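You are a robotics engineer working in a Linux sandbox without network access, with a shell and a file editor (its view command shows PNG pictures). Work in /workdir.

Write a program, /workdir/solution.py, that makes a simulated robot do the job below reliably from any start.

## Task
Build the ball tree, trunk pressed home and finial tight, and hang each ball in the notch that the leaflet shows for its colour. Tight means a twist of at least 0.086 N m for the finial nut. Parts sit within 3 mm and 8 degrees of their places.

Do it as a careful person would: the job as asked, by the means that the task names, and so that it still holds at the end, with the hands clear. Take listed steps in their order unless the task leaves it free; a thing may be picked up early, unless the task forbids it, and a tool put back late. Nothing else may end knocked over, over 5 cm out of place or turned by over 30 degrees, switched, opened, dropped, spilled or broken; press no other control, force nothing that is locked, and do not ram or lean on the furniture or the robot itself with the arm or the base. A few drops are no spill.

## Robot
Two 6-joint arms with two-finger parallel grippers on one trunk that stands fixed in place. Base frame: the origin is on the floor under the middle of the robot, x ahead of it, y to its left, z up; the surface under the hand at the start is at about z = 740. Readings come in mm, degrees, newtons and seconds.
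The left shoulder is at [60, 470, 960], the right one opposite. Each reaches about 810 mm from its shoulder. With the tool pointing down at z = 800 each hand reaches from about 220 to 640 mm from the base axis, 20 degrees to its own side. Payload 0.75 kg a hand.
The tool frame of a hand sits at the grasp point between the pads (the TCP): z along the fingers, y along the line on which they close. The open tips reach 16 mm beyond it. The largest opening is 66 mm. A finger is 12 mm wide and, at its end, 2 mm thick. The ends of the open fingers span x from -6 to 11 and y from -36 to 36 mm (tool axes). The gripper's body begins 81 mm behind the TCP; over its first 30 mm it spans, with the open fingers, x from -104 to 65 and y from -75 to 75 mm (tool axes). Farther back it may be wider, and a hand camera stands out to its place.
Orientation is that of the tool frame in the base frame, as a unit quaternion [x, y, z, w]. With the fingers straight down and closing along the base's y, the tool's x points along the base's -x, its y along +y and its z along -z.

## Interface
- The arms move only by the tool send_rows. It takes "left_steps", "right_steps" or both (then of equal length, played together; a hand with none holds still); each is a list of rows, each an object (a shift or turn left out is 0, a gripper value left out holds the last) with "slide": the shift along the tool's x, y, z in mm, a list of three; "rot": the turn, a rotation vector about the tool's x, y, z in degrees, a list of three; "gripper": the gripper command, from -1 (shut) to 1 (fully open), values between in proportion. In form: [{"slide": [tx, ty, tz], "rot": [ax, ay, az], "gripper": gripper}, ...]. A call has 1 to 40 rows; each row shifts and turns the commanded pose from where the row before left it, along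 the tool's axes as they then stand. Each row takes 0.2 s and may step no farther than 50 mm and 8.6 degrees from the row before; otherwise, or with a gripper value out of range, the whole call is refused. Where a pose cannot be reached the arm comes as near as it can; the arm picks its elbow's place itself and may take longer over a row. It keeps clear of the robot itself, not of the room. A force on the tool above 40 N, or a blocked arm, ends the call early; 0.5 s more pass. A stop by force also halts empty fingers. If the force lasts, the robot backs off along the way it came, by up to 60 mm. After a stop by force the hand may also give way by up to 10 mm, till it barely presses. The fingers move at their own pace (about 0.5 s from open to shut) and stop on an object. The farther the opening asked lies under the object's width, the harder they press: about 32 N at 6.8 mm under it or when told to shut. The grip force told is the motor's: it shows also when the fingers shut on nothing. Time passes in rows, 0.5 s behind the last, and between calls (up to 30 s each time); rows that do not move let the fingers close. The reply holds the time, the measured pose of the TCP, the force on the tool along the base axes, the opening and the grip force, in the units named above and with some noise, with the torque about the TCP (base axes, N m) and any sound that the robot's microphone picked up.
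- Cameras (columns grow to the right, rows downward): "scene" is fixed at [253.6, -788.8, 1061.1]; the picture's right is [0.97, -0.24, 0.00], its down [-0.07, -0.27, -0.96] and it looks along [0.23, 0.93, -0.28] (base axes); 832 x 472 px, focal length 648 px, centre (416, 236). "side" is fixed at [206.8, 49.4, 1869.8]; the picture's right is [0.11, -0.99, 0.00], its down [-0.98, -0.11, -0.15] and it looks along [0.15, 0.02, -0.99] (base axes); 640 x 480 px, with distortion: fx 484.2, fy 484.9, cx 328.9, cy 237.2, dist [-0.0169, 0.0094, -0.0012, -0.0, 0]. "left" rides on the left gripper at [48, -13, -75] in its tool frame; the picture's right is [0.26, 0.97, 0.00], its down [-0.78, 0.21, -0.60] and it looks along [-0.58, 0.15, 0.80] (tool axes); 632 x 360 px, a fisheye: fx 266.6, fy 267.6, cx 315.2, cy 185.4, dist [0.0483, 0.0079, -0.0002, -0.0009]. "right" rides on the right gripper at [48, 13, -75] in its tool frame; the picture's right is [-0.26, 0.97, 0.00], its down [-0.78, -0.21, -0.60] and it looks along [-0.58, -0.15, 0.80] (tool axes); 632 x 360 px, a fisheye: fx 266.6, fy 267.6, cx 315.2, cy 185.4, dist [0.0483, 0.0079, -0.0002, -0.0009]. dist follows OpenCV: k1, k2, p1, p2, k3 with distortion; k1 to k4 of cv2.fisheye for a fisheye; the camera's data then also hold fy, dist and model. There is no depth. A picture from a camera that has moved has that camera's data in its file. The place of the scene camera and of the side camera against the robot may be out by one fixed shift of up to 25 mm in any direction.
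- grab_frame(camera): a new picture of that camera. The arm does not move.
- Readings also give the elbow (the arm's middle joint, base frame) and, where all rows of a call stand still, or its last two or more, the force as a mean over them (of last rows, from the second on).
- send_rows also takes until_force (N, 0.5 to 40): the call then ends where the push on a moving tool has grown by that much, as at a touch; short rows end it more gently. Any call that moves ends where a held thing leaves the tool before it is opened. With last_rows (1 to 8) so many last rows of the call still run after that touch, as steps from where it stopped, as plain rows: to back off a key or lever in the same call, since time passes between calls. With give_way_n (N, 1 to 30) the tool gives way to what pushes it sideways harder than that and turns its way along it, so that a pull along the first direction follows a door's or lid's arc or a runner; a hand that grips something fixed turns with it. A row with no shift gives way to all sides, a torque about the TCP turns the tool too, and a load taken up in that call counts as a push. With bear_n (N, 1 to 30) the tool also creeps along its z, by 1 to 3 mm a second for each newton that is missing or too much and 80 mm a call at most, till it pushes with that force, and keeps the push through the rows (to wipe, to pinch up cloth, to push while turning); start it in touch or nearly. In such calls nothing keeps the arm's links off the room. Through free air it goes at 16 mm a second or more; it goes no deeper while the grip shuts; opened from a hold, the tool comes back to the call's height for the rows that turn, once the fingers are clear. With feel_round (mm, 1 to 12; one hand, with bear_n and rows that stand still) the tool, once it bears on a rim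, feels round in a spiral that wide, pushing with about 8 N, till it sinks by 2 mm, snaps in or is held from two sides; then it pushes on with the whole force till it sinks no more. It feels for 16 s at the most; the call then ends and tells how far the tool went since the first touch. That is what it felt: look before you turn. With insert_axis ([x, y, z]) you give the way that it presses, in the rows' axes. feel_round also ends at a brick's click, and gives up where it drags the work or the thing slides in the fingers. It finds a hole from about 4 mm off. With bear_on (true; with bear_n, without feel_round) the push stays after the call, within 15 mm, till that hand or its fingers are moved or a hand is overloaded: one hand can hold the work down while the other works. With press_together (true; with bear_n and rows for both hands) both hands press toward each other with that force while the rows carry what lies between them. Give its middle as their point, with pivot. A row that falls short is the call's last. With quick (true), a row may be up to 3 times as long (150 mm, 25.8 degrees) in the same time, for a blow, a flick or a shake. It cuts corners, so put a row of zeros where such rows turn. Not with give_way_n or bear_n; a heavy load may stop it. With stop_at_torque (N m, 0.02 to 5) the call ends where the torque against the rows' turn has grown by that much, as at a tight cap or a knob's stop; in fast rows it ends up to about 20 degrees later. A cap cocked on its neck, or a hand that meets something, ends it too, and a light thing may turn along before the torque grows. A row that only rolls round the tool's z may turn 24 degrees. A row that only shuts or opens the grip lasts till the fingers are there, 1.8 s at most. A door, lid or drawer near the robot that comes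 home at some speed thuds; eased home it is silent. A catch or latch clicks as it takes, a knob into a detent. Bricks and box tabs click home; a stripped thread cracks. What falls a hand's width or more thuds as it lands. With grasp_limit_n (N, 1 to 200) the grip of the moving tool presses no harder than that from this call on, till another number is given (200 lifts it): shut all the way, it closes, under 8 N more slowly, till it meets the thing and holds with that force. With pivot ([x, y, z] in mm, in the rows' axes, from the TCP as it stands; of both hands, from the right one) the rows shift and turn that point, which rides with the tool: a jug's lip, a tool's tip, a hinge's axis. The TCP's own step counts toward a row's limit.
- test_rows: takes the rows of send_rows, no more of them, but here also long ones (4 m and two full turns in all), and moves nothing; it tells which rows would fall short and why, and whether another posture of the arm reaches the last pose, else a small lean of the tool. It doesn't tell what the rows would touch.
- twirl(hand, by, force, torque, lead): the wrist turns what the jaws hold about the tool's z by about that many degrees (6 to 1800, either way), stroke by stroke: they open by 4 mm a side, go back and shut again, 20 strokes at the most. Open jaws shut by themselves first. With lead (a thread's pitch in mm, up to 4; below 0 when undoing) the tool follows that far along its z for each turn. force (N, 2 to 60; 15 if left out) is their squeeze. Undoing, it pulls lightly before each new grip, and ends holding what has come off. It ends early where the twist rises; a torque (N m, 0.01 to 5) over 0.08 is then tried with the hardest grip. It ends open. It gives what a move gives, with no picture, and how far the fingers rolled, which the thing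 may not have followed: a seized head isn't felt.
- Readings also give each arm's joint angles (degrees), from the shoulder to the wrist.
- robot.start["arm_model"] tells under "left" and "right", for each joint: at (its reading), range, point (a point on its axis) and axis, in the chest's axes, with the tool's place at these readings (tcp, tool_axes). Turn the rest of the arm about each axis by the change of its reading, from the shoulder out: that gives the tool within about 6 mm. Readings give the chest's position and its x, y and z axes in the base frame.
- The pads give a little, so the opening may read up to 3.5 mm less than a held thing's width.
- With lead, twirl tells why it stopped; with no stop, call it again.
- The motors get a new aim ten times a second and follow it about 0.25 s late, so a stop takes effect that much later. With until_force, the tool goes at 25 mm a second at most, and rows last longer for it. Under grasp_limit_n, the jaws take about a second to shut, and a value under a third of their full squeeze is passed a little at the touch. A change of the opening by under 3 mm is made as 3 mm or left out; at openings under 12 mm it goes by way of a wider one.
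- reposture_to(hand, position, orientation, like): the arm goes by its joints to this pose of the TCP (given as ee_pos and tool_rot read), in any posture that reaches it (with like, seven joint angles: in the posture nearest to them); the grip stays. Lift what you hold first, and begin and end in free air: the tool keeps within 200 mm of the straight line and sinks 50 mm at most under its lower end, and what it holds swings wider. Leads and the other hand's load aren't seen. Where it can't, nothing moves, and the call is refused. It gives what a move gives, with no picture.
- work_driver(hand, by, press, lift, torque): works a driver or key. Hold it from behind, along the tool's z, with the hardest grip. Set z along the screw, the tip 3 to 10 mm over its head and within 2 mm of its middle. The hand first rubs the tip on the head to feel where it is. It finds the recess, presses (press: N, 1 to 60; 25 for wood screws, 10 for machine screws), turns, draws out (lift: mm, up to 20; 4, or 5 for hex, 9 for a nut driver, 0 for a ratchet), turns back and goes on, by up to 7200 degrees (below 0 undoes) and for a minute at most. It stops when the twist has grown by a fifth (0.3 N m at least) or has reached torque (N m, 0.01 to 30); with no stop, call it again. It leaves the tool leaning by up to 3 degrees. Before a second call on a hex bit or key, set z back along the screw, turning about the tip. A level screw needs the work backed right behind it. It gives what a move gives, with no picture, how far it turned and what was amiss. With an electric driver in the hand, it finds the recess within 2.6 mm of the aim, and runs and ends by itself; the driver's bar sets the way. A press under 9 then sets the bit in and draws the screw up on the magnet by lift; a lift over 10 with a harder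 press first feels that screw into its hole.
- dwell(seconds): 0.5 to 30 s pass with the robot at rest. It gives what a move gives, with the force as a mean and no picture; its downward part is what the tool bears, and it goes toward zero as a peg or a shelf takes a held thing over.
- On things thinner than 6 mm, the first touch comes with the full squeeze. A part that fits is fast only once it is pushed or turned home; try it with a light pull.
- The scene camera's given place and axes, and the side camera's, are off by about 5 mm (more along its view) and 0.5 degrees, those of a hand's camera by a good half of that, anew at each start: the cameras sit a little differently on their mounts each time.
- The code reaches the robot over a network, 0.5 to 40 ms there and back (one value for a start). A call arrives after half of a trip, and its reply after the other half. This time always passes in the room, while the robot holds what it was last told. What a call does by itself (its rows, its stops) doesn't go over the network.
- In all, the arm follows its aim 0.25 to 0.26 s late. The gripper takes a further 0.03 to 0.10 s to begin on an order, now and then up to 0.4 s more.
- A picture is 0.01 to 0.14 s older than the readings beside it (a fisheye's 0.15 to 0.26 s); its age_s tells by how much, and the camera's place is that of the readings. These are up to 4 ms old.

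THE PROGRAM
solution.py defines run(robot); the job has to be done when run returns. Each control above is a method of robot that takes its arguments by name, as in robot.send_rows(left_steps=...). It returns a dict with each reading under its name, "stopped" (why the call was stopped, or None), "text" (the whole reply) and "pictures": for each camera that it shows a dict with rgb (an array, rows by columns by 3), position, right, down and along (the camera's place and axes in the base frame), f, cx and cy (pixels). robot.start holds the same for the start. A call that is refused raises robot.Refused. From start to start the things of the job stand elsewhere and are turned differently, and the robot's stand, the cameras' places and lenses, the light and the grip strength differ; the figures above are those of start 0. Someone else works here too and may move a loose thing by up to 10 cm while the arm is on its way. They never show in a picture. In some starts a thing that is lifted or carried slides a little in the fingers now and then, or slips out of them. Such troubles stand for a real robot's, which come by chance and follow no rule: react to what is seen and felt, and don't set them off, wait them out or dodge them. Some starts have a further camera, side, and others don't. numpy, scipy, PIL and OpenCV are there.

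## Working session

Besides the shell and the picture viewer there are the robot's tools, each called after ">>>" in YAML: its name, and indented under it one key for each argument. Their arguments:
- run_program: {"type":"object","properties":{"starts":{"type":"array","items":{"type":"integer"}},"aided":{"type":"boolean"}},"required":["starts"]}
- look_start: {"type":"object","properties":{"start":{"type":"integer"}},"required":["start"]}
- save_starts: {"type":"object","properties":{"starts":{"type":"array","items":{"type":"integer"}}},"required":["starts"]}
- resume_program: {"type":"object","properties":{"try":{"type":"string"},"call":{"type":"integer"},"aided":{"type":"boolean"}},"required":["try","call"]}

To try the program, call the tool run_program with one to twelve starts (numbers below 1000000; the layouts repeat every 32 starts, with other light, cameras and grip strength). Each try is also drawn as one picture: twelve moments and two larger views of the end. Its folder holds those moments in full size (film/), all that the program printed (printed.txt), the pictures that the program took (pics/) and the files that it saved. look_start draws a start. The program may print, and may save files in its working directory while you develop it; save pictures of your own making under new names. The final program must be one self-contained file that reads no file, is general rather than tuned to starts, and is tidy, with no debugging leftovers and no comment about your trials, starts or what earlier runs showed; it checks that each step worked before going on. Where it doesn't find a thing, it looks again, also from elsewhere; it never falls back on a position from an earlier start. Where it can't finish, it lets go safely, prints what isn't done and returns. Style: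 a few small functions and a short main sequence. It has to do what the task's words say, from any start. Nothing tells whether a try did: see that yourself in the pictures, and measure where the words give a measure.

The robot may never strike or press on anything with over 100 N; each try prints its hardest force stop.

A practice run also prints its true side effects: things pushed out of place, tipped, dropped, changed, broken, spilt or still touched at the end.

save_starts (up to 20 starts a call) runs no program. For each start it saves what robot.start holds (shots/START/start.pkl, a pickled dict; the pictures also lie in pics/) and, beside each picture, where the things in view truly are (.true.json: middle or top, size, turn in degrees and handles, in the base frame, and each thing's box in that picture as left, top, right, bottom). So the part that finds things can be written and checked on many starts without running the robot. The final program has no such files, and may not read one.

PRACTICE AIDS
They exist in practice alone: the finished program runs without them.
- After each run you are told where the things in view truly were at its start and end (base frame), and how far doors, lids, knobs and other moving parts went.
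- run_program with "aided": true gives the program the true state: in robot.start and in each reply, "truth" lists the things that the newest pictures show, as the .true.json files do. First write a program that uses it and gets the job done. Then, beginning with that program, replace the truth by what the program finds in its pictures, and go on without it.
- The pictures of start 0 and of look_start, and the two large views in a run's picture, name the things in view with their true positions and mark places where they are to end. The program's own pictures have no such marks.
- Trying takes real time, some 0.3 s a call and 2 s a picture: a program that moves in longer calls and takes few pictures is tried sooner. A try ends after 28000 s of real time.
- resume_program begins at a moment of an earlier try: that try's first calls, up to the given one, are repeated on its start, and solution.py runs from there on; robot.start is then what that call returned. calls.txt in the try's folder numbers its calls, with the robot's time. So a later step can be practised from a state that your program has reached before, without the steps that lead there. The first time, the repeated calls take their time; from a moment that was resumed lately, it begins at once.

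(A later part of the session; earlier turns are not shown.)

```bash
cd /workdir; cat src/35_things.py src/55_scene.py
```

```text
# ---------------------------------------------------------------- the things

def brick(low, high, step=6):
    ticks = [np.linspace(a, b, int((b - a) / step) + 2) for a, b in zip(low, high)]
    return np.stack(np.meshgrid(*ticks), -1).reshape(-1, 3)


def turned(profile, step=5):
    """Points on a turned shape whose profile lists (radius, height)."""
    rz = np.concatenate([np.linspace(a, b, int(norm(np.subtract(b, a)) / step) + 2)
                         for a, b in zip(profile, profile[1:])])
    return np.unique(np.concatenate([spokes(int(r * 6.3 / step) + 1) * r + Z * z for r, z in rz]), axis=0)


def globe(radius):
    return turned(spokes(24)[:13, 1::-1] * radius)


class Kind:
    """What things of one sort have in common.

    The body holds points on the surface. Loose on the table, the middle is at the given level, and the thing is in
    one of its postures, turned by one of its yaws. A fit that reaches the mark is believed.
    """

    def __init__(self, name, shape, body, level, postures=np.eye(4), yaws=(0,), middle=0 * Z, colour="wood", mark=.55):
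        self.name, self.shape, self.body, self.level, self.middle = name, shape, body, level, middle
        self.postures, self.yaws, self.colour, self.mark = product(postures), yaws, colour, mark

    def posed(self, place, turns):
        return shift(place) @ turns @ shift(-self.middle)


THIRDS = about(Z, [0, 30, 60])
RING_POINTS = np.roll(spokes(24), 1, axis=1) * (RING + RING_BORE) / 2
BALL_BODY = np.r_[globe(BALL) - Z * RING_UP, RING_POINTS + 2 * X, RING_POINTS - 2 * X, np.outer([22, 66, 69], -Z)]
BALL_POSTURES = np.r_[about(Z, range(0, 180, 10)),
                      product(about(Z, range(0, 360, 8)), about(Y, [10, 20, 82, 90, 98, 104, 110]), about(Z, range(0, 180, 15)))]
TRUNK_BODY = np.r_[brick([-7, -7, -TENON], [7, 7, 0]), turned([(12, 0), (12, COLLAR), (6, COLLAR)]),
                   brick([-5, -5, COLLAR], [5, 5, SHANK_TOP]), turned([(3, SHANK_TOP), (3, STUD_TOP)])]

BASE = Kind("base", base_outline, turned([(0, 0), (70, 0), (70, -BASE_HIGH)]), BASE_HIGH, THIRDS)
BOARD = Kind("board", board_outline, brick([-135, -66, -BOARD_HIGH], [135, 66, 0], 8), BOARD_HIGH, yaws=range(0, 180, 3))
BLOCK = Kind("block", block_outline, brick([-45, -45, -BLOCK_HIGH], [45, 45, 0], 8), BLOCK_HIGH, yaws=range(0, 90, 4))
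TRUNK = Kind("trunk", trunk_outline, TRUNK_BODY, 12, about(Y, 90), range(0, 360, 3), 50 * Z, mark=.45)
ARM = Kind("arm", arm_outline, np.r_[brick([-140, -3, -7], [140, 3, 5], 7), brick([-13, -13, -7], [13, 13, 7])], 7,
           yaws=range(0, 180, 2), mark=.45)
BEAD = Kind("bead", bead_outline, globe(20.3).clip([-21, -21, -16], [21, 21, 16]), 16, THIRDS, colour="green")
NUT = Kind("finial", nut_outline, turned([(0, 0)] + NUT_PROFILE) - 14 * Z, 14,
           np.r_[[np.eye(4)], product(about(Z, range(0, 360, 30)), about(Y, 98))])
BALLS = {colour: Kind(colour + " ball", ball_outline, BALL_BODY, 28, BALL_POSTURES, middle=-Z * RING_UP, colour=colour,
                      mark=.42) for colour in ("red", "blue", "cream", "yellow")}
BALL_KINDS, SUPPORTS = list(BALLS.values()), [BASE, BOARD, BLOCK]


class Thing:
    """A thing with its pose. It moves with its holder, which is another thing or a hand."""

    def __init__(self, kind, pose):
        self.kind, self.holder, self.local, self.parts = kind, None, pose, []
        self.seat, self.rest = None, pose

    @property
    def pose(self):
        return self.local if self.holder is None else self.holder.pose @ self.local

    @pose.setter
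    def pose(self, pose):
        self.local = pose if self.holder is None else inverse(self.holder.pose) @ pose

    def give_to(self, holder):
        pose = self.pose
        if self.holder:
            self.holder.parts.remove(self)
        if holder:
            holder.parts.append(self)
        self.holder, self.pose = holder, pose

    @property
    def family(self):
        return [self] + [member for part in self.parts for member in part.family]

    @property
    def root(self):
        return self.holder.root if isinstance(self.holder, Thing) else self

    @property
    def mark(self):
        return self.kind.mark - .15 * bool(self.root.parts)

    def outline(self, eye):
        """The outline of the thing with its parts, but without the balls, which swing."""
        parts = [moved(part.outline(placed(inverse(part.local), eye)), part.local)
                 for part in self.parts if part.kind not in BALL_KINDS]
        rows = np.concatenate([self.own_outline(eye)] + parts)
        for part in self.parts:
            if part.kind is BEAD:
                rows = rows[~behind_sphere(rows[:, :3], at(part.local), 19, eye)]
        return rows

    def own_outline(self, eye):
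        """The outline without any hole that the trunk fills."""
        rows = self.kind.shape(eye)
        return rows[rows[:, 9] != HOLE] if self.root.parts else rows

    def level(self):
        """Sets a support flat on the table."""
        self.pose = shift(at(self.pose) * FLAT + Z * (TABLE + self.kind.level)) @ about(Z, heading(axis(self.pose, 0)))

    @property
    def points(self):
        return placed(self.pose, self.kind.body)

    @property
    def bulk(self):
        """A few hundred points on the thing and on all that it holds, in its own frame."""
        points = placed(inverse(self.pose), np.concatenate([member.points for member in self.family]))
        return points[::len(points) // 300 + 1]

    @property
    def middle(self):
        return placed(self.pose, self.kind.middle)

    @property
    def tilt(self):
        return angle(axis(self.pose, 2), Z)


class Room:
    """Tells how far points are from the floor, the robot's trunk and two sets of obstacles."""

    PLATFORM = np.array([185, 900])
    DOUBT = 5

    def __init__(self, rough=(), exact=(), floor=TABLE):
        self.floor = floor
        self.sets = [(cKDTree(np.concatenate(points)), doubt)
                     for points, doubt in ((rough, self.DOUBT), (exact, 0)) if len(points)]

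    def distance(self, points, limit=70):
        found = [points[..., 2] - self.floor, norm((points[..., ::2] - self.PLATFORM).clip(0)) - self.DOUBT]
        found += [tree.query(points, distance_upper_bound=limit)[0] - doubt for tree, doubt in self.sets]
        return np.min(found, 0)


# ---------------------------------------------------------------- what is known of the table

# Views from above all things: x and y of the point looked at; turn from the bearing, lean and roll of the tool.
SURVEY = {"left": [(300, 620, -20, -10, 0), (560, 620, -10, 10, 0), (640, 400, 0, 20, 0), (430, 430, 60, 0, 30),
                   (280, 330, 0, -15, 0), (460, 250, -70, 25, 0), (460, 200, 0, 20, -70), (640, 150, 0, 25, 0),
                   (460, 150, -60, 0, -30), (440, 100, 50, 25, 0), (440, 100, 0, 20, 70), (300, 80, 0, -5, 0),
                   (420, -60, 0, 15, 0)],
          "right": [(280, -300, 0, -15, 0), (560, -300, 0, 10, 0), (420, -200, 60, 0, 30), (400, -150, 70, 25, 0),
                    (400, -100, 0, 20, 70), (600, -80, 0, 25, 0), (400, -80, -60, 0, -30), (400, -50, -50, 25, 0),
                    (400, -50, 0, 20, -70), (280, -60, 0, -5, 0), (440, 100, 0, 20, 0)]}
UNSEEN = [brick([200, -700, 955], [800, 900, 955], 15), brick([200, 750, 955], [800, 750, 1400], 15)]
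PARTS = [ARM, ARM, BEAD, BEAD] + 2 * BALL_KINDS + [NUT]


def survey_views(hand, room, look):
    """Takes views of all the table that a hand can see, from other sides than last time, and parks it."""
    views, twist = [], next(hand.twists)
    for x, y, swing, lean, roll in SURVEY[hand.side]:
        target = np.array([x, y, TABLE])
        poses = hand.facing(target, downward(hand.bearing(target) + swing + twist, lean, roll), np.arange(300, 500, 15.0))
        poses = poses[(hand.slack(poses) > 6) & (hand.gaps(poses, OPEN, room) > 20)]
        if len(poses):
            hand.travel(poses[0], room)
            views.append(look(hand))
    hand.park(room)
    return views


class Scene:
    """The hands and the things. The first views from above also calibrate the hands."""

    def __init__(self, hands):
        self.hands, self.things, self.stale, self.troubled = hands, [], False, False
        self.top = (GRID[..., 0] < 740) & (abs(GRID[..., 1] - 180) < 560)
        views = self.first_views()
        self.base, self.board = self.add(BASE, views), self.add(BOARD, views)
        calibrate([sighting for view in views for thing in self.things for sighting in self.glimpse(view, thing)])
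        for view in views:
            view.place()
        self.block = self.add(BLOCK, views)
        self.trunk = Thing(TRUNK, self.block.pose)
        self.trunk.give_to(self.block)
        self.trunk.seat = socket(self.block), 0
        self.things.append(self.trunk)
        self.top, self.walls = table_top(views, self.things)
        for kind in PARTS:
            self.add(kind, views)
        fits = [(view, thing, Fit([view], thing.kind.shape, thing.pose, [3, 3, 1, .5, .5, 2], (6, 4, 2, 2)))
                for view in views for thing in self.things if thing is not self.trunk and shows(view, thing) > .7]
        calibrate([sighting for sighting in fits if sighting[2].score > .72])

    def first_views(self):
        views, room = [], Room(UNSEEN)
        for hand in self.hands:
            hand.line(shift(Z * 25) @ hand.pose)
            hand.park(room)
        for hand in self.hands:
            own = survey_views(hand, room, Hand.look)
            learn_table_tones(hand, own)
            views += own
        return views

    def add(self, kind, views):
        place, yaw, likeness = search(kind, views, self.top, self.things)
        if likeness < .25:
            raise Trouble("no %s is to be seen" % kind.name)
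        self.things.append(Thing(kind, locate(kind, best_views(views, place), place, yaw).pose))
        return self.things[-1]

    @staticmethod
    def glimpse(view, thing):
        """A sighting of a thing in a view whose place is only roughly known, or none."""
        if shows(view, thing) < .6:
            return []
        place, yaw, _ = search(thing.kind, [view], around(thing.middle, 70))
        fit = locate(thing.kind, [view], place, yaw)
        fit = Fit([view], thing.kind.shape, fit.pose, [9, 9, 9, 3, 3, 3])
        period = 90 if thing.kind is BASE else 180
        laps = np.round(heading(axis(inverse(thing.pose) @ fit.pose, 0)) / period)
        fit = Fit([view], thing.kind.shape, fit.pose @ about(Z, -laps * period), [3, 3, 3, 1, 1, 1], (3, 2))
        return [(view, thing, fit)] if fit.score > .7 and fit.seen > .6 else []

    @property
    def bare(self):
        """Whether the tree has no arms yet."""
        return len(self.base.parts) < 2

    def loose(self, *kinds):
        """The things of these kinds that are on the table, from the one nearest to the tree."""
        return sorted((thing for thing in self.things if thing.kind in kinds and not thing.holder),
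                      key=lambda thing: norm(thing.middle - self.base.middle))

    def room(self, without=(), floor=TABLE, aim=None):
        """The obstacles. Those that are large, on the tree or aimed at are known exactly."""
        things = [thing for thing in self.things if thing not in without and not thing.root.holder]
        exact = [thing for thing in things
                 if thing is aim or thing.kind in SUPPORTS or thing.holder and thing.kind not in BALL_KINDS]
        return Room([self.walls] + [thing.points for thing in things if thing not in exact],
                    [thing.points for thing in exact], floor)

    def make_way_for(self, hand):
        for other in self.hands:
            if other is not hand and not other.parked:
                other.park(self.room())

    def go(self, hand, pose, opening=None, aim=None):
        self.make_way_for(hand)
        hand.travel(pose, self.room(aim=aim), opening)
```

```bash
cd /workdir; cat src/60_plan.py
```

```text
# ---------------------------------------------------------------- planning a move

APPROACH, LIFT = 45, 32
LOWER_ARM, LOWER_BEAD, UPPER_ARM, UPPER_BEAD, NUT_LOOSE, NUT_TIGHT = 103, 126, 149, 172, 207, 201.5
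ALL_ROUND = np.arange(0, 360, 7.5)


class Grips:
    """Tool poses, in a thing's frame, that pinch it at a point along one of some lines, so deep in the fingers."""

    def __init__(self, point, lines, depth, width, opening, force=200, cost=0, swings=ALL_ROUND, off_centre=2):
        across = frame(np.array(lines, float), -Z + 1e-3 * X) @ about(X, 90) @ about(Y, 90)
        self.poses = product(shift(point), across, about(Y, swings), shift([-off_centre, 0, -depth]))
        self.point, self.width, self.opening, self.force, self.cost = point, width, opening, force, cost


def ring_lines(rolls):
    return np.concatenate([axis(about(X, rolls), 1) * side for side in (-1, 1)])


SHANK_GRIPS = Grips(Z * 130, spokes(4), 6, 10, 36)
PRESS_GRIPS = Grips(Z * 135, spokes(4), 6, 10, 36, swings=range(-16, 17, 8))
SHALLOW_SHANK_GRIPS = Grips(Z * 110, spokes(4), 12, 10, 36, cost=30)
SHANK_TOP_GRIPS = Grips(Z * 175, spokes(4), 6, 10, 36, swings=range(-32, 33, 8))
TREE_GRIPS = Grips(Z * UPPER_BEAD, spokes(24), 6, 40, 58, swings=range(-24, 25, 8))
HUB_GRIPS = Grips(Z * 2, [Y, -Y], 11.5, 26, 44)
SLANTED_HUB_GRIPS = Grips(Z * 3, axis(about(X, [-16, -8, 8, 16, 164, 172, 188, 196]), 1), 14, 26, 38, cost=30)
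BEAD_GRIPS = Grips(0 * Z, spokes(24), 6, 40, 58)
NUT_GRIPS = Grips(0 * Z, spokes(24), 8, 26, 44)
NUT_END_GRIPS = Grips(Z * 3.5, [Z, -Z], 13, 35, 48, cost=20)
NUT_TOP_GRIPS = Grips(0 * Z, spokes(24), 8, 26, 44, swings=0, off_centre=0)
RING_GRIPS = Grips(0 * Z, ring_lines([-30, -15, 0, 15, 30]), 6, 29.5, 46, 16)
SPHERE_GRIPS = Grips(-Z * RING_UP, axis(product(about(Z, range(0, 360, 15)), about(Y, range(-60, 61, 20))), 0), 7, 42, 58,
                     20, cost=10)
HANDLES = {TRUNK: [SHANK_GRIPS, SHALLOW_SHANK_GRIPS], ARM: [HUB_GRIPS, SLANTED_HUB_GRIPS], BEAD: [BEAD_GRIPS], NUT: [NUT_GRIPS, NUT_END_GRIPS],
           **{kind: [RING_GRIPS, SPHERE_GRIPS] for kind in BALL_KINDS}}


class Places:
    """Poses at which a thing may be let go: any of the sites, in the holder's frame, with any of the turns.

    The entry lists offsets from the site, in its frame, through which the lead point of the thing comes in, in steps
    as long as the paces. The second offset is the mouth. The thing may be stopped only within the leeway of an offset.
    If the holder keeps the thing, the place is its seat.
    """

    def __init__(self, holder, sites, turns, entry, handles, costs=0, lead=0 * Z, leeway=8, paces=(6, 2.5, 9), keeps=True):
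        self.holder, self.sites, self.turns, self.entry = holder, product(sites), product(turns), np.array(entry, float)
        self.handles, self.lead, self.leeway, self.paces, self.keeps = handles, lead, leeway, paces, keeps and holder
        self.costs = np.broadcast_to(costs, (len(self.sites), len(self.turns)))

    def site(self, index):
        return (self.holder.pose if self.holder else np.eye(4)) @ self.sites[index]

    def way_in(self, index, tool):
        """The poses along the entry for a tool pose that is given in the site's frame."""
        return self.site(index)[..., None, :, :] @ shift(self.entry) @ tool[..., None, :, :]


Plan = collections.namedtuple("Plan", "cost hand grips grip places site turn")


def lean_cost(poses):
    lean = angle(axis(poses, 2), -Z)
    return np.where(lean < 62, .4 * lean + np.maximum(lean - 38, 0), np.inf)


def effort(hand, poses):
    """How awkward the poses are for a hand; infinite where it cannot reach."""
    slack = hand.slack(poses)
    return np.where(slack > .5, lean_cost(poses) + 1.5 * np.maximum(18 - slack, 0) + hand.dislike(poses), np.inf)


def free_along(hand, paths, opening, room):
    """The least gap along each path of poses; negative where a path is blocked."""
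    gaps = np.full(len(paths), 6.0)
    for k in range(paths.shape[1]):
        alive = gaps > 0
        gaps[alive] = np.minimum(gaps[alive], hand.clearance(paths[alive, k], opening, room, 3, 6) - 1)
    return gaps


def way_out(thing):
    """The shifts that take a thing out of where it is."""
    if not thing.seat:
        return np.array([Z * LIFT])
    places, index = thing.seat
    out = placed(places.site(index), places.entry[0]) - at(thing.pose)
    return np.array([out * Z, out])


def grip_costs(hand, pose, grips, room, exits=np.zeros((0, 3))):
    """The cost of each grip on a thing at this pose; infinite where the hand cannot come in and leave."""
    tools = pose @ grips.poses
    costs = effort(hand, tools) + grips.cost
    alive = np.isfinite(costs)
    backs = tools[alive, None] @ shift(np.outer([0, 15, 30, APPROACH], -Z))
    gaps = free_along(hand, backs, grips.opening, room)
    paths = np.concatenate([backs, shift(exits) @ tools[alive, None]], 1)
    costs[alive] = np.where(gaps > 0, effort(hand, paths).max(1) + grips.cost + 6 - gaps, np.inf)
    return costs


def best_put(scene, thing, hand, grips, holds, hold_costs, places):
    """The cheapest plan that takes a thing to one of the places with one of the given holds, or None."""
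    tools = places.turns @ holds[:, None]
    hopes = (hold_costs[:, None] + places.costs.min(0) + lean_cost(tools)).ravel()
    g, m = np.unravel_index(np.argsort(hopes)[:min(np.isfinite(hopes).sum(), 200_000 // len(places.sites))], tools.shape[:2])
    n, k = np.nonzero(np.isfinite(places.costs[:, m]))
    g, m = g[k], m[k]
    ends = places.site(n) @ tools[g, m]
    costs = hold_costs[g] + places.costs[n, m] + effort(hand, ends) + .03 * abs(hand.joints(ends) - hand.q).sum(-1)
    host = [part for part in places.holder.family if part.kind not in BALL_KINDS] if places.holder else []
    room, load_room = scene.room(thing.family), scene.room(thing.family + host, floor=0)
    order = np.argsort(costs)[:np.isfinite(costs).sum()]
    for i in np.array_split(order, len(order) // 150 + 1):
        paths = places.way_in(n[i], tools[g[i], m[i]])
        backs = paths[:, -1:] @ shift(np.outer([0, 20, APPROACH], -Z))
        costs[i] += effort(hand, np.concatenate([paths, backs], 1)).max(1) - effort(hand, ends[i])
        gaps = free_along(hand, backs, grips.opening, room)
        alive = (gaps > 0) & np.isfinite(costs[i])
        i, paths, gaps = i[alive], paths[alive], gaps[alive]
        steps = np.concatenate([paths[:, 1:], paths[:, 1:] / 2 + paths[:, :-1] / 2, paths[:, :1]], 1)
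        gaps = np.minimum(gaps, free_along(hand, steps, grips.width, room))
        loads = placed(paths @ inverse(holds[g[i]])[:, None], thing.bulk)
        gaps = np.minimum(gaps, load_room.distance(loads, 12).min((1, 2), initial=6) - 1)
        if (gaps > 0).any():
            totals = np.where(gaps > 0, costs[i] + 6 - gaps, np.inf)
            j = totals.argmin()
            return Plan(totals[j], hand, grips, holds[g[i[j]]], places, n[i[j]], places.turns[m[i[j]]])


def plan_move(scene, thing, places):
    """The cheapest plan that takes a thing to the places, with its present grip if it is held; or None."""
    plans = []
    for hand, grips in itertools.product(scene.hands, places.handles):
        if thing.holder is hand and hand.grips is grips:
            plans.append(best_put(scene, thing, hand, grips, inverse(thing.local)[None], np.zeros(1), places))
        elif thing.holder not in scene.hands:
            room = scene.room(aim=thing)
            costs = grip_costs(hand, thing.pose, grips, room, way_out(thing))
            keep = np.isfinite(costs)
            plans.append(best_put(scene, thing, hand, grips, grips.poses[keep], costs[keep], places))
    return min(filter(None, plans), key=lambda plan: plan.cost, default=None)


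# ---------------------------------------------------------------- the places

INNER, OUTER, BAR_TIP, NOTCH_DEPTH = 70, 122, 140, 1


def socket(holder):
    return Places(holder, np.eye(4), about(Z, range(0, 360, 90)), np.outer([55, TENON + 7, TENON - 8, 3], Z), HANDLES[TRUNK],
                  lead=-Z * TENON, leeway=3)


def on_trunk(base, height, half, turns, grips):
    """The place for a part that is threaded on the trunk. It is let go as low as the stud allows."""
    lows = np.array([STUD_TOP + 20, STUD_TOP + 5, SHANK_TOP - 10, max(STUD_TOP - 82, height - half + 1)])
    entry = np.outer(lows + half - height, Z)
    return Places(base, shift(Z * height), turns, entry, [grips], lead=-Z * half, leeway=3)


def on_stud(base):
    return Places(base, shift(Z * NUT_LOOSE), about(Z, ALL_ROUND), np.outer([28, 11, -1], Z), [NUT_TOP_GRIPS],
                  lead=-Z * 14, leeway=3)


def notch(arm, side, radius):
    """The place of a ball that hangs at this radius from the trunk. It may be threaded on a little askew."""
    yaws, pitches, rolls = np.array(list(itertools.product((-12, 0, 12), range(-21, 22, 7), range(-30, 31, 15)))).T
    turns = product(about(Z, yaws) @ about(Y, pitches) @ about(X, rolls), about(Z, [0, 180]))
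    entry = [[BAR_TIP + 22 - radius, 0, 11.5], [BAR_TIP - 5 - radius, 0, 11.5], [0, 0, 11.5], [0, 0, 2.5]]
    return Places(arm, about(Z, side) @ shift([radius, 0, NOTCH_DEPTH - RING_BORE]), turns, entry, [RING_GRIPS],
                  np.repeat(abs(yaws) + .7 * abs(pitches) + .7 * abs(rolls), 2), paces=(6, 6, 2.5))


def free_spots(scene, thing, radius, step=30):
    """Points on the table with a free circle of this radius round them."""
    inland = cv2.distanceTransform(np.pad(scene.top.astype(np.uint8), 1), cv2.DIST_L2, 3)[1:-1, 1:-1] * CELL
    every = slice(None, None, int(step / CELL))
    spots = GRID[every, every][inland[every, every] > radius + 20]
    others = np.concatenate([other.points for other in scene.things if other not in thing.family])
    return spots[cKDTree(others * FLAT).query(spots * FLAT)[0] > radius]


def remoteness(hand, points):
    reach = hand.range(points)
    return .1 * abs(reach - 400) + .4 * np.maximum(reach - 540, 0)


def tilts(angles):
    turns = [about(Z, np.arange(0, 360, 15)) if not tilt else
             product(about(Z, np.arange(0, 360, 15)), turn(spokes(8) * tilt)) for tilt in angles]
    return np.concatenate(turns)


def on_table(scene, thing, spots, level, turns, costs):
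    turns = turns @ shift(-thing.kind.middle)
    costs = costs + np.where(norm((spots - at(thing.rest)) * FLAT) < 40, np.inf, 0)[:, None]
    return Places(None, shift(spots + Z * level), turns, np.outer([35, 8, -.5], Z), HANDLES[thing.kind], costs,
                  thing.kind.middle)


def in_holes(scene, ball, holder, holes, bore, angles):
    """The places of a ball that stands in one of the holes of the board or the block."""
    sites, turns = shift(holes + Z * np.sqrt(BALL ** 2 - bore ** 2)), tilts(angles)
    where = placed(holder.pose, holes)
    taken = np.min([norm((where - other.middle) * FLAT) for other in scene.things if other is not holder], 0) < 35
    costs = np.where(taken, np.inf, remoteness(scene.hands[0], where))[:, None] + angle(axis(turns, 2), Z)
    return Places(holder, sites, turns @ shift(-ball.kind.middle), np.outer([40, 14, 1], Z), HANDLES[ball.kind], costs,
                  ball.kind.middle, keeps=False)


def upright_stopovers(scene, thing):
    """Places where the thing stands upright and the left hand can take it well."""
    if thing.kind is TRUNK:
        return [socket(scene.block)]
    ball, left = thing.kind in BALL_KINDS, scene.hands[0]
    spots = free_spots(scene, thing, 45 if thing.kind is not ARM else 25)
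    spots = spots[(left.range(spots) < 640) & (norm((spots - scene.base.middle) * FLAT) > (230 if ball else 0))]
    turns = tilts([0, 8, 16] if thing.kind is NUT else [0])
    costs = remoteness(left, spots)[:, None] + angle(axis(turns, 2), Z) + 25 * ball
    found = [on_table(scene, thing, spots, TAIL if ball else thing.kind.level, turns, costs)]
    if ball:
        found += [in_holes(scene, thing, scene.board, BOARD_HOLES, 10.8, [0, 7, 14]),
                  in_holes(scene, thing, scene.block, np.zeros((1, 3)), 7.2, [0, 5])]
    return found


def lying_stopovers(scene, thing):
    """Places where the thing lies as it does now, but so that a hand can come from the end that is to be on top."""
    if angle(axis(thing.rest, 2), Z) < 45:
        return []
    spots = free_spots(scene, thing, 62 if thing.kind is not TRUNK else 110, 45)
    turns = about(Z, np.arange(0, 360, 15)) @ put_at(thing.rest, 0 * Z)
    tools = shift(spots + Z * 20)[:, None] @ downward(heading(-axis(turns, 2)), 50)
    costs = np.full(tools.shape[:2], 200.0)
    for hand, extra in zip(scene.hands, (0, 15)):
        alive = hand.slack(tools) > 10
        clear = hand.clearance(tools[alive], OPEN, scene.room([thing], floor=0), limit=12) > 10
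        costs[alive] = np.minimum(costs[alive], np.where(clear, extra + remoteness(hand, at(tools[alive])), 200))
    return [on_table(scene, thing, spots, placed(thing.rest, thing.kind.middle)[2] - TABLE, turns, costs)]


def station_costs(scene, spots, yaws):
    """How hard it is for the left hand to work round the tree at these spots, with its lower arm at these yaws."""
    left = scene.hands[0]
    space = np.minimum(spots[:, 0] - Room.PLATFORM[0] + 30, cKDTree(scene.walls * FLAT).query(spots * FLAT)[0])
    reach = left.range(spots)
    costs = (np.interp(reach, [0, 280, 360, 420, 490, 620, 900], [2000, 40, 0, 0, 35, 200 if scene.bare else 3000, 9000])
             + np.interp(space, [0, 195, 250], [2000, 55, 0]))[:, None]
    best = left.bearing(spots) + np.interp(reach, [450, 550], [60, 45])
    costs = costs + 1.5 * abs((yaws - best[:, None] + 90) % 180 - 90)
    for thing in scene.things:
        if thing.kind in BALL_KINDS and not thing.holder and not scene.bare:
            costs += .5 * np.maximum(235 - norm((thing.middle - spots) * FLAT), 0)[:, None]
        elif thing.kind in (ARM, BEAD, NUT) and not thing.holder:
            offsets = np.sort(abs(placed(about(Z, -yaws), thing.middle - spots)[..., :2])).swapaxes(0, 1)
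            costs += 4 * np.maximum(105 - norm((offsets - [0, BAR_TIP]).clip(0)), 0)
    return costs


def stations(scene, grips):
    """The places for the tree. While it is bare, the table is crowded and it had best stay about where it is."""
    here, yaws = scene.base.middle * FLAT + Z * TABLE, np.arange(0, 360, 5)
    spots = np.r_[[here], free_spots(scene, scene.base, 84, 15)]
    costs = station_costs(scene, spots, yaws) + (.6 if scene.bare else .03) * norm(spots - here)[:, None]
    return Places(None, shift(spots + Z * BASE_HIGH), about(Z, yaws), np.outer([20, 9, -2], Z), [grips],
                  np.where(costs < costs.min() + 80, costs, np.inf))


def cheapest_plan(scene, thing, choices):
    return min(filter(None, (plan_move(scene, thing, places) for places in choices)), key=lambda plan: plan.cost,
               default=None)


def next_move(scene, thing, goals):
    """A plan that takes a thing to one of the goals, or else to where it can be taken up better; or None."""
    return (cheapest_plan(scene, thing, goals) or cheapest_plan(scene, thing, upright_stopovers(scene, thing))
            or cheapest_plan(scene, thing, lying_stopovers(scene, thing)))
```

```bash
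cd /workdir; cat src/70_look.py src/80_moves.py
```

```text
# ---------------------------------------------------------------- keeping track of things

WIDE = (14, 10, 7, 5, 3, 2, 2)


SLIDES = product(shift(np.outer([0, 2.5, 5, 8, -2.5], Z)), about(Y, [0, 4, -4]))
SLIPS = product(shift([0 * X, 6 * X, -6 * X, 6 * Z, 12 * Z]), about(Y, range(-60, 61, 12)))


def refit_load(view, hand):
    """Finds how the load sits in the fingers. That it has slid or turned is believed only on good evidence."""
    load = hand.load
    pivot = put_at(hand.pose, placed(load.pose, hand.grips.point))
    best = Fit([view], load.outline, load.pose, [2, .7, 2, .7, 1, .7], WIDE[2:], pivot)
    for changes, margin in ((SLIDES, .06), (SLIPS, .15)):
        fits = [Fit([view], load.outline, start, [3, .7, 3, 2, 6, 1], WIDE[1:], pivot)
                for start in pivot @ changes @ inverse(pivot) @ load.pose]
        best = max([best] + [fit for fit in fits if fit.score > best.score + margin and fit.good.sum() > best.good.sum()],
                   key=lambda fit: fit.score)
        if best.score > load.mark:
            break
    if best.score > load.mark - .1:
        load.pose = best.pose


def look(hand):
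    """A view in which the hand's load, if any, has been found and masked."""
    view = hand.look()
    if hand.load:
        if hand.width < hand.grips.width - 7:
            raise Trouble("the %s slipped out of the fingers" % hand.load.kind.name)
        refit_load(view, hand)
        for member in hand.load.family:
            draw_hull(view.hidden, view.project(member.points))
    return view


def swing_arms(views, tree):
    """Finds how the arms are turned within their play on the trunk, which is taken to be midway between them."""
    arms, swings, yaws = [part for part in tree.parts if part.kind is ARM], np.array([0, 3, -3, 6, -6, 9, -9]), []
    for arm in arms:
        fits = [Fit(views, arm.own_outline, start, [.7, .7, .7, .3, .3, 2], WIDE[1:]) for start in arm.pose @ about(Z, swings)]
        best = fits[np.argmax([fit.good.sum() for fit in fits] - abs(swings))]
        yaws.append(heading(axis(inverse(tree.pose) @ best.pose, 0)))
    midway = np.mean([(yaw + 45) % 90 - 45 for yaw in yaws] or 0)
    tree.pose = tree.pose @ about(Z, midway)
    for arm, yaw in zip(arms, yaws):
        square = 90 * round((yaw - midway) / 90)
        arm.local = put_at(about(Z, np.clip(yaw - midway, square - 5, square + 5)), at(arm.local))


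def sight(views, thing):
    """Corrects the pose of a thing, and of what it is part of. Tells whether it is where it should be."""
    root = thing.root
    if root.kind in SUPPORTS:
        root.level()
    spread = [3, 3, 2, .6, .6, 2] if root.kind in SUPPORTS else [3, 3, 1.5, 2, 2, 5]
    before, root.pose = root.pose, Fit(views, root.outline, root.pose, spread, WIDE).pose
    swing_arms(views, root)
    if all(Fit(views, member.own_outline, member.pose, [.5] * 6, (3, 2)).match < member.kind.mark - .1
           for member in root.family if member is root or member.kind in (TRUNK, ARM)):
        root.pose = before
        return False
    return True


def find_again(views, support, allowed):
    """Finds a support that may have been shifted within the allowed cells, or turned. Tells whether it did."""
    support.level()
    place, yaw, _ = search(support.kind, views, allowed)
    place = at(locate(support.kind, views, place, yaw).pose)
    swings = np.arange(-90, 90, 6)
    starts = np.r_[[support.pose], put_at(about(Z, swings) @ support.pose, place)]
    fits = [Fit(views, support.outline, start, [3, 3, 2, .3, .3, 3], WIDE[1:6]) for start in starts]
    best = fits[np.argmax([fit.score for fit in fits] - np.r_[0, .03 + abs(swings) / 2000])]
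    before, support.pose = support.pose, best.pose
    if sight(views, support):
        return True
    support.pose = before
    return False


def close_views(scene, point):
    """Two views of a point from different sides."""
    left, right = scene.hands
    hand, views = left if left.range(point) < max(640, right.range(point)) else right, []
    for _ in range(2):
        scene.go(hand, hand.viewpoint(point, scene.room(), views), OPEN)
        views.append(look(hand))
    return views


def believed(views, thing, fit):
    if thing.kind in BALL_KINDS:
        return colour_share(views, thing.kind, placed(fit.pose, thing.kind.middle)) > .25
    return fit.score > thing.mark


def fit_on_entry(views, thing):
    """The best fit of a thing at its seat or anywhere on its way in."""
    places, site = thing.seat
    offsets = np.r_[places.entry[1:], [0 * Z]]
    offsets = np.concatenate([np.linspace(a, b, int(norm(b - a) / 5) + 2) for a, b in zip(offsets, offsets[1:])])
    points = placed(places.site(site), offsets)
    if thing.kind in BALL_KINDS:
        shares = colour_share(views, thing.kind, points + thing.kind.middle)
        points = points[shares >= .7 * shares.max()]
        return locate_ball(views, product(put_at(places.site(site), points), about(Z, [-15, 0, 15])))
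    fits = [Fit(views, thing.outline, start, [1, 1, 2, 2, 2, 4], WIDE[3:]) for start in put_at(thing.pose, points)]
    return max(fits, key=lambda fit: fit.score - .002 * norm(at(fit.pose) - at(places.site(site))))


def refit(scene, views, thing, radius=110):
    """Finds a thing on its seat, or else where it was; a round one also within the radius. Tells whether it did."""
    if thing.seat:
        fit = fit_on_entry(views, thing)
    elif thing.kind.colour == "wood":
        along = axis(thing.pose, 2 if thing.kind is TRUNK else 0)
        fit = locate(thing.kind, views, thing.middle, heading(along) if thing.kind in (ARM, TRUNK) else 0)
    else:
        others = [other for other in scene.things if other is not thing and other.kind is thing.kind]
        fit = locate(thing.kind, views, search(thing.kind, views, around(thing.middle, radius), others)[0])
    if not believed(views, thing, fit):
        return False
    thing.pose = thing.rest = fit.pose
    return True


def examine(scene, thing):
    """Finds the exact pose of a thing that is not held, and of the balls next to it."""
    point = placed(thing.pose, (thing.bulk.min(0) + thing.bulk.max(0)) / 2)
    views, root = close_views(scene, point), thing.root
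    if root.kind in SUPPORTS and not find_again(views, root, around(root.middle, 130)):
        scene.stale = True
        raise Trouble("the %s is not where it was" % root.kind.name)
    if thing.kind not in SUPPORTS and not refit(scene, views, thing):
        thing.give_to(None)
        thing.seat, scene.stale = None, True
        raise Trouble("the %s is not where it was" % thing.kind.name)
    for ball in scene.loose(*BALL_KINDS):
        if (ball is not thing and norm(ball.middle - point) < 130 and min(shows(view, ball) for view in views) > .7
                and colour_share(views, ball.kind, ball.middle) < .4):
            refit(scene, views, ball)


def look_again(scene):
    """Surveys the table anew, since something has moved."""
    views = []
    for hand in sorted(scene.hands, key=lambda hand: hand.parked):
        scene.make_way_for(hand)
        room = Room([scene.walls, brick([200, -700, 850], [800, 900, 850], 15)],
                    [thing.points for thing in scene.things if not thing.root.holder])
        views += survey_views(hand, room, look)
    known = []
    for support in scene.loose(*SUPPORTS):
        place = search(support.kind, views, scene.top & around(support.middle, 200), known)[0]
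        find_again(best_views(views, place), support, around(place, 20))
        known += support.family
    loose = scene.loose(TRUNK, *PARTS)
    known += [thing for thing in loose if refit(scene, best_views(views, thing.middle), thing, 10)]
    for thing in loose:
        if thing not in known:
            place, yaw, likeness = search(thing.kind, views, scene.top, known)
            if likeness > .25:
                thing.pose = thing.rest = locate(thing.kind, best_views(views, place), place, yaw).pose
                known.append(thing)
    scene.stale = False


# ---------------------------------------------------------------- taking and putting

def take(scene, thing, hand, grips, grip):
    """Closes a hand on a thing. The fingers come in with the opening that leaves them most room."""
    way, room = grip @ shift(np.outer([APPROACH, 20, 0], -Z)), scene.room(aim=thing)
    opening = max(np.linspace(grips.opening, OPEN, 4), key=lambda wide: hand.clearance(thing.pose @ way, wide, room).min())
    scene.go(hand, thing.pose @ way[0], opening, thing)
    if not sight([look(hand)], thing):
        raise Trouble("the %s is not where it was" % thing.kind.name)
    start, _, end = thing.pose @ way
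    hand.line(start)
    if hand.creep(at(start), at(end), 9) > 5:
        raise Trouble("the fingers do not get round the %s" % thing.kind.name)
    hand.trim(at(end))
    hand.grip(0, grips.force)
    if abs(hand.width - grips.width + 1) > 4.5:
        raise Trouble("the fingers missed the %s" % thing.kind.name)
    hand.grips = grips


def hold(hand, thing):
    """Notes that a thing is between the fingers, which have drawn it to their middle."""
    thing.rest, hand.origin = thing.pose, hand.pose
    thing.give_to(hand)
    thing.local = shift(-Y * placed(thing.local, hand.grips.point)) @ thing.local


def take_out(hand):
    """Takes the load up, or out of its seat."""
    path = shift(way_out(hand.load)) @ hand.pose
    hand.line(*path, step=10)
    hand.trim(at(path[-1]))
    hand.load.seat = None


def pick(scene, thing, plan):
    take(scene, thing, plan.hand, plan.grips, plan.grip)
    hold(plan.hand, thing)
    take_out(plan.hand)
    look(plan.hand)


def lead_points(plan):
    """The points through which the lead point of a thing comes in."""
    return placed(plan.places.site(plan.site) @ shift(plan.places.entry) @ plan.turn, plan.places.lead)


def entry_pose(plan, thing):
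    """The pose of the tool when the held thing is at the start of the entry."""
    return plan.places.site(plan.site) @ shift(plan.places.entry[0]) @ plan.turn @ inverse(thing.local)


PEEKS = np.array([[0, aside, -back] for aside in (12, 25, 38) for back in (0, 25)])


def peeks(scene, hand, pose, marks):
    """Views from a pose and from both sides of it, there where the marks show best past the fingers and the load."""
    hand.line(pose)
    views = [look(hand)]
    for side in (-1, 1):
        stands = pose @ shift(PEEKS * [1, side, 1])
        hidden = sample(views[0].hidden, views[0].project(placed(views[0].tool @ inverse(stands), marks)), 1) > 0
        free = (hand.slack(stands) > 1) & (hand.gaps(stands, hand.width, scene.room()) > 10)
        if free.any():
            hand.line(stands[free][np.argmax((PEEKS @ [0, .005, .006] - hidden.mean(1))[free])])
            views.append(look(hand))
    return views


def aim(scene, thing, plan):
    """Sets the pose of a place's holder right by what is seen close to the mouth."""
    holder, mouth, pose = plan.places.holder, lead_points(plan)[1], entry_pose(plan, thing)

    def near_mouth(eye):
        rows = holder.outline(eye)
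        return rows[norm(placed(holder.pose, rows[:, :3]) - mouth) < 45]

    marks = near_mouth(placed(inverse(holder.pose) @ pose, at(plan.hand.lens)))[:, :3]
    views = peeks(scene, plan.hand, pose, placed(holder.pose, marks))
    if not sight(views, holder):
        scene.stale = True
        raise Trouble("the %s is not where it was" % holder.kind.name)
    spread = [1.5, 1.5, .7, .1, .1, .3 if holder.kind is ARM else 4]
    change = Fit(views, near_mouth, holder.pose, spread, WIDE[3:], shift(mouth)).pose @ inverse(holder.pose)
    holder.root.pose = change @ holder.root.pose


def goes_in(plan, thing):
    """Takes the held thing along the entry. Tells whether it got through; if not, it has been taken back out."""
    hand, points, lead = plan.hand, lead_points(plan), placed(thing.local, plan.places.lead)
    hand.line(entry_pose(plan, thing))
    hand.trim(points[0], lead)
    bias, thing.seat = hand.bias, (plan.places, plan.site) if plan.places.keeps else None
    for k, pace in zip(range(1, len(points)), plan.places.paces):
        if hand.creep(points[k - 1], points[k], pace, lead) > plan.places.leeway:
            for k in range(k, 0, -1):
                hand.creep(points[k], points[k - 1], 9, lead)
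            thing.seat = None
            return False
    hand.ease(bias)
    return True


ASIDES = np.r_[about(Z, [0, 0, 4, -4]), shift(spokes(4)), about(Z, [7, -7]), shift(2 * spokes(8)[1::2])]


def put(scene, thing, plan):
    """Lets go of the held thing at its place. If it is caught on the way in, it is tried a little aside."""
    hand = plan.hand
    scene.go(hand, entry_pose(plan, thing))
    for aside in ASIDES:
        if plan.places.holder:
            aim(scene, thing, plan)
        else:
            look(hand)
        attempt = plan._replace(turn=aside @ plan.turn)
        if goes_in(attempt, thing):
            return let_go(hand, plan.places.site(plan.site) @ attempt.turn)
    raise Trouble("the %s does not go in" % thing.kind.name)


def let_go(hand, pose):
    """Leaves the load at this pose, on its seat if it has one."""
    load = hand.load
    hand.release(hand.grips.opening)
    load.pose = load.rest = pose
    load.give_to(load.seat and load.seat[0].holder)
    back_off(hand)


def back_off(hand):
    hand.line(hand.pose @ shift(-Z * APPROACH), step=10)


def put_back(scene, hand):
    """Lets go of the load where it was taken up."""
    above = shift(Z * LIFT) @ hand.origin
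    scene.go(hand, above)
    hand.creep(at(above), at(hand.origin), 4)
    let_go(hand, hand.load.rest)


def empty_hands(scene):
    for hand in scene.hands:
        if hand.load:
            put_back(scene, hand)
    return True


def recover(scene):
    """Notes what has been dropped, and frees the hands from what they are at."""
    scene.troubled = False
    for hand in scene.hands:
        load = hand.load
        if load and hand.width < hand.grips.width - 7:
            scene.stale = not load.seat
            place = at(load.seat[0].site(load.seat[1])) if load.seat else at(load.pose) * FLAT + at(load.rest) * Z
            let_go(hand, put_at(load.pose, place))
        elif load and load.seat:
            take_out(hand)
        elif not load and not hand.parked:
            hand.release(max(hand.width, 44))
            if hand.clearance(hand.pose, hand.width, scene.room()) < 15:
                back_off(hand)


def persist(scene, step, tries=6):
    """Repeats a step until it tells that it is done, so long as it does not meet trouble too often."""
    for hand in scene.hands:
        hand.shunned = []
    for _ in range(4 * tries):
        try:
            if scene.troubled:
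                recover(scene)
            if scene.stale:
                look_again(scene)
            if step():
                return
        except Trouble as trouble:
            print("Trouble: %s." % trouble)
            scene.troubled, tries = True, tries - 1
            for hand in scene.hands:
                hand.shunned.append(hand.goal)
            if not tries:
                raise
    raise Trouble("no way to go on was found")


def seated(thing):
    return bool(thing.seat) and norm(at(thing.pose) - at(thing.seat[0].site(thing.seat[1]))) < 5


def move_once(scene, thing, plan):
    """Makes the next move of a plan: takes the thing up, or puts it down."""
    (put if thing.holder is plan.hand else pick)(scene, thing, plan)


def neighbours(scene, thing, gap):
    """The loose parts that come closer to a thing than the gap, as seen from above; the nearest first."""
    tree = cKDTree(thing.points * FLAT)
    gaps = {other: tree.query(other.points * FLAT)[0].min() for other in scene.loose(*PARTS) if other is not thing}
    return sorted((other for other in gaps if gaps[other] < gap), key=gaps.get)


def on_its_tail(thing):
    return thing.kind in BALL_KINDS and thing.tilt < 30 and thing.middle[2] < TABLE + TAIL + 5


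def move_aside(scene, others):
    """Moves the first of these things that can be moved. Tells whether there was one."""
    for other in others:
        if next_move(scene, other, []):
            examine(scene, other)
            for _ in range(2):
                plan = next_move(scene, other, [])
                if not plan:
                    raise Trouble("the %s is in the way" % other.kind.name)
                move_once(scene, other, plan)
            return True
    return False


def bring(scene, thing, *goals):
    """Takes a thing to one of the goals, by way of stopovers if need be, and sees that it is there."""
    def step():
        if thing.holder not in scene.hands:
            empty_hands(scene)
            examine(scene, thing)
            if seated(thing) and thing.seat[0] in goals:
                return True
            if not thing.holder and not on_its_tail(thing) and move_aside(scene, filter(on_its_tail, neighbours(scene, thing, 4))):
                return False
        plan = next_move(scene, thing, goals)
        if plan:
            move_once(scene, thing, plan)
        elif thing.holder in scene.hands:
            put_back(scene, thing.holder)
        elif not move_aside(scene, neighbours(scene, thing, 150)):
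            raise Trouble("the hands cannot get at the %s" % thing.kind.name)

    persist(scene, step)
    if thing.kind not in BALL_KINDS:
        yaw = heading(axis(thing.local, 0)) if thing.kind is ARM else 90 * round(heading(axis(thing.local, 0)) / 90)
        thing.local = thing.seat[0].sites[0] @ about(Z, yaw)
```

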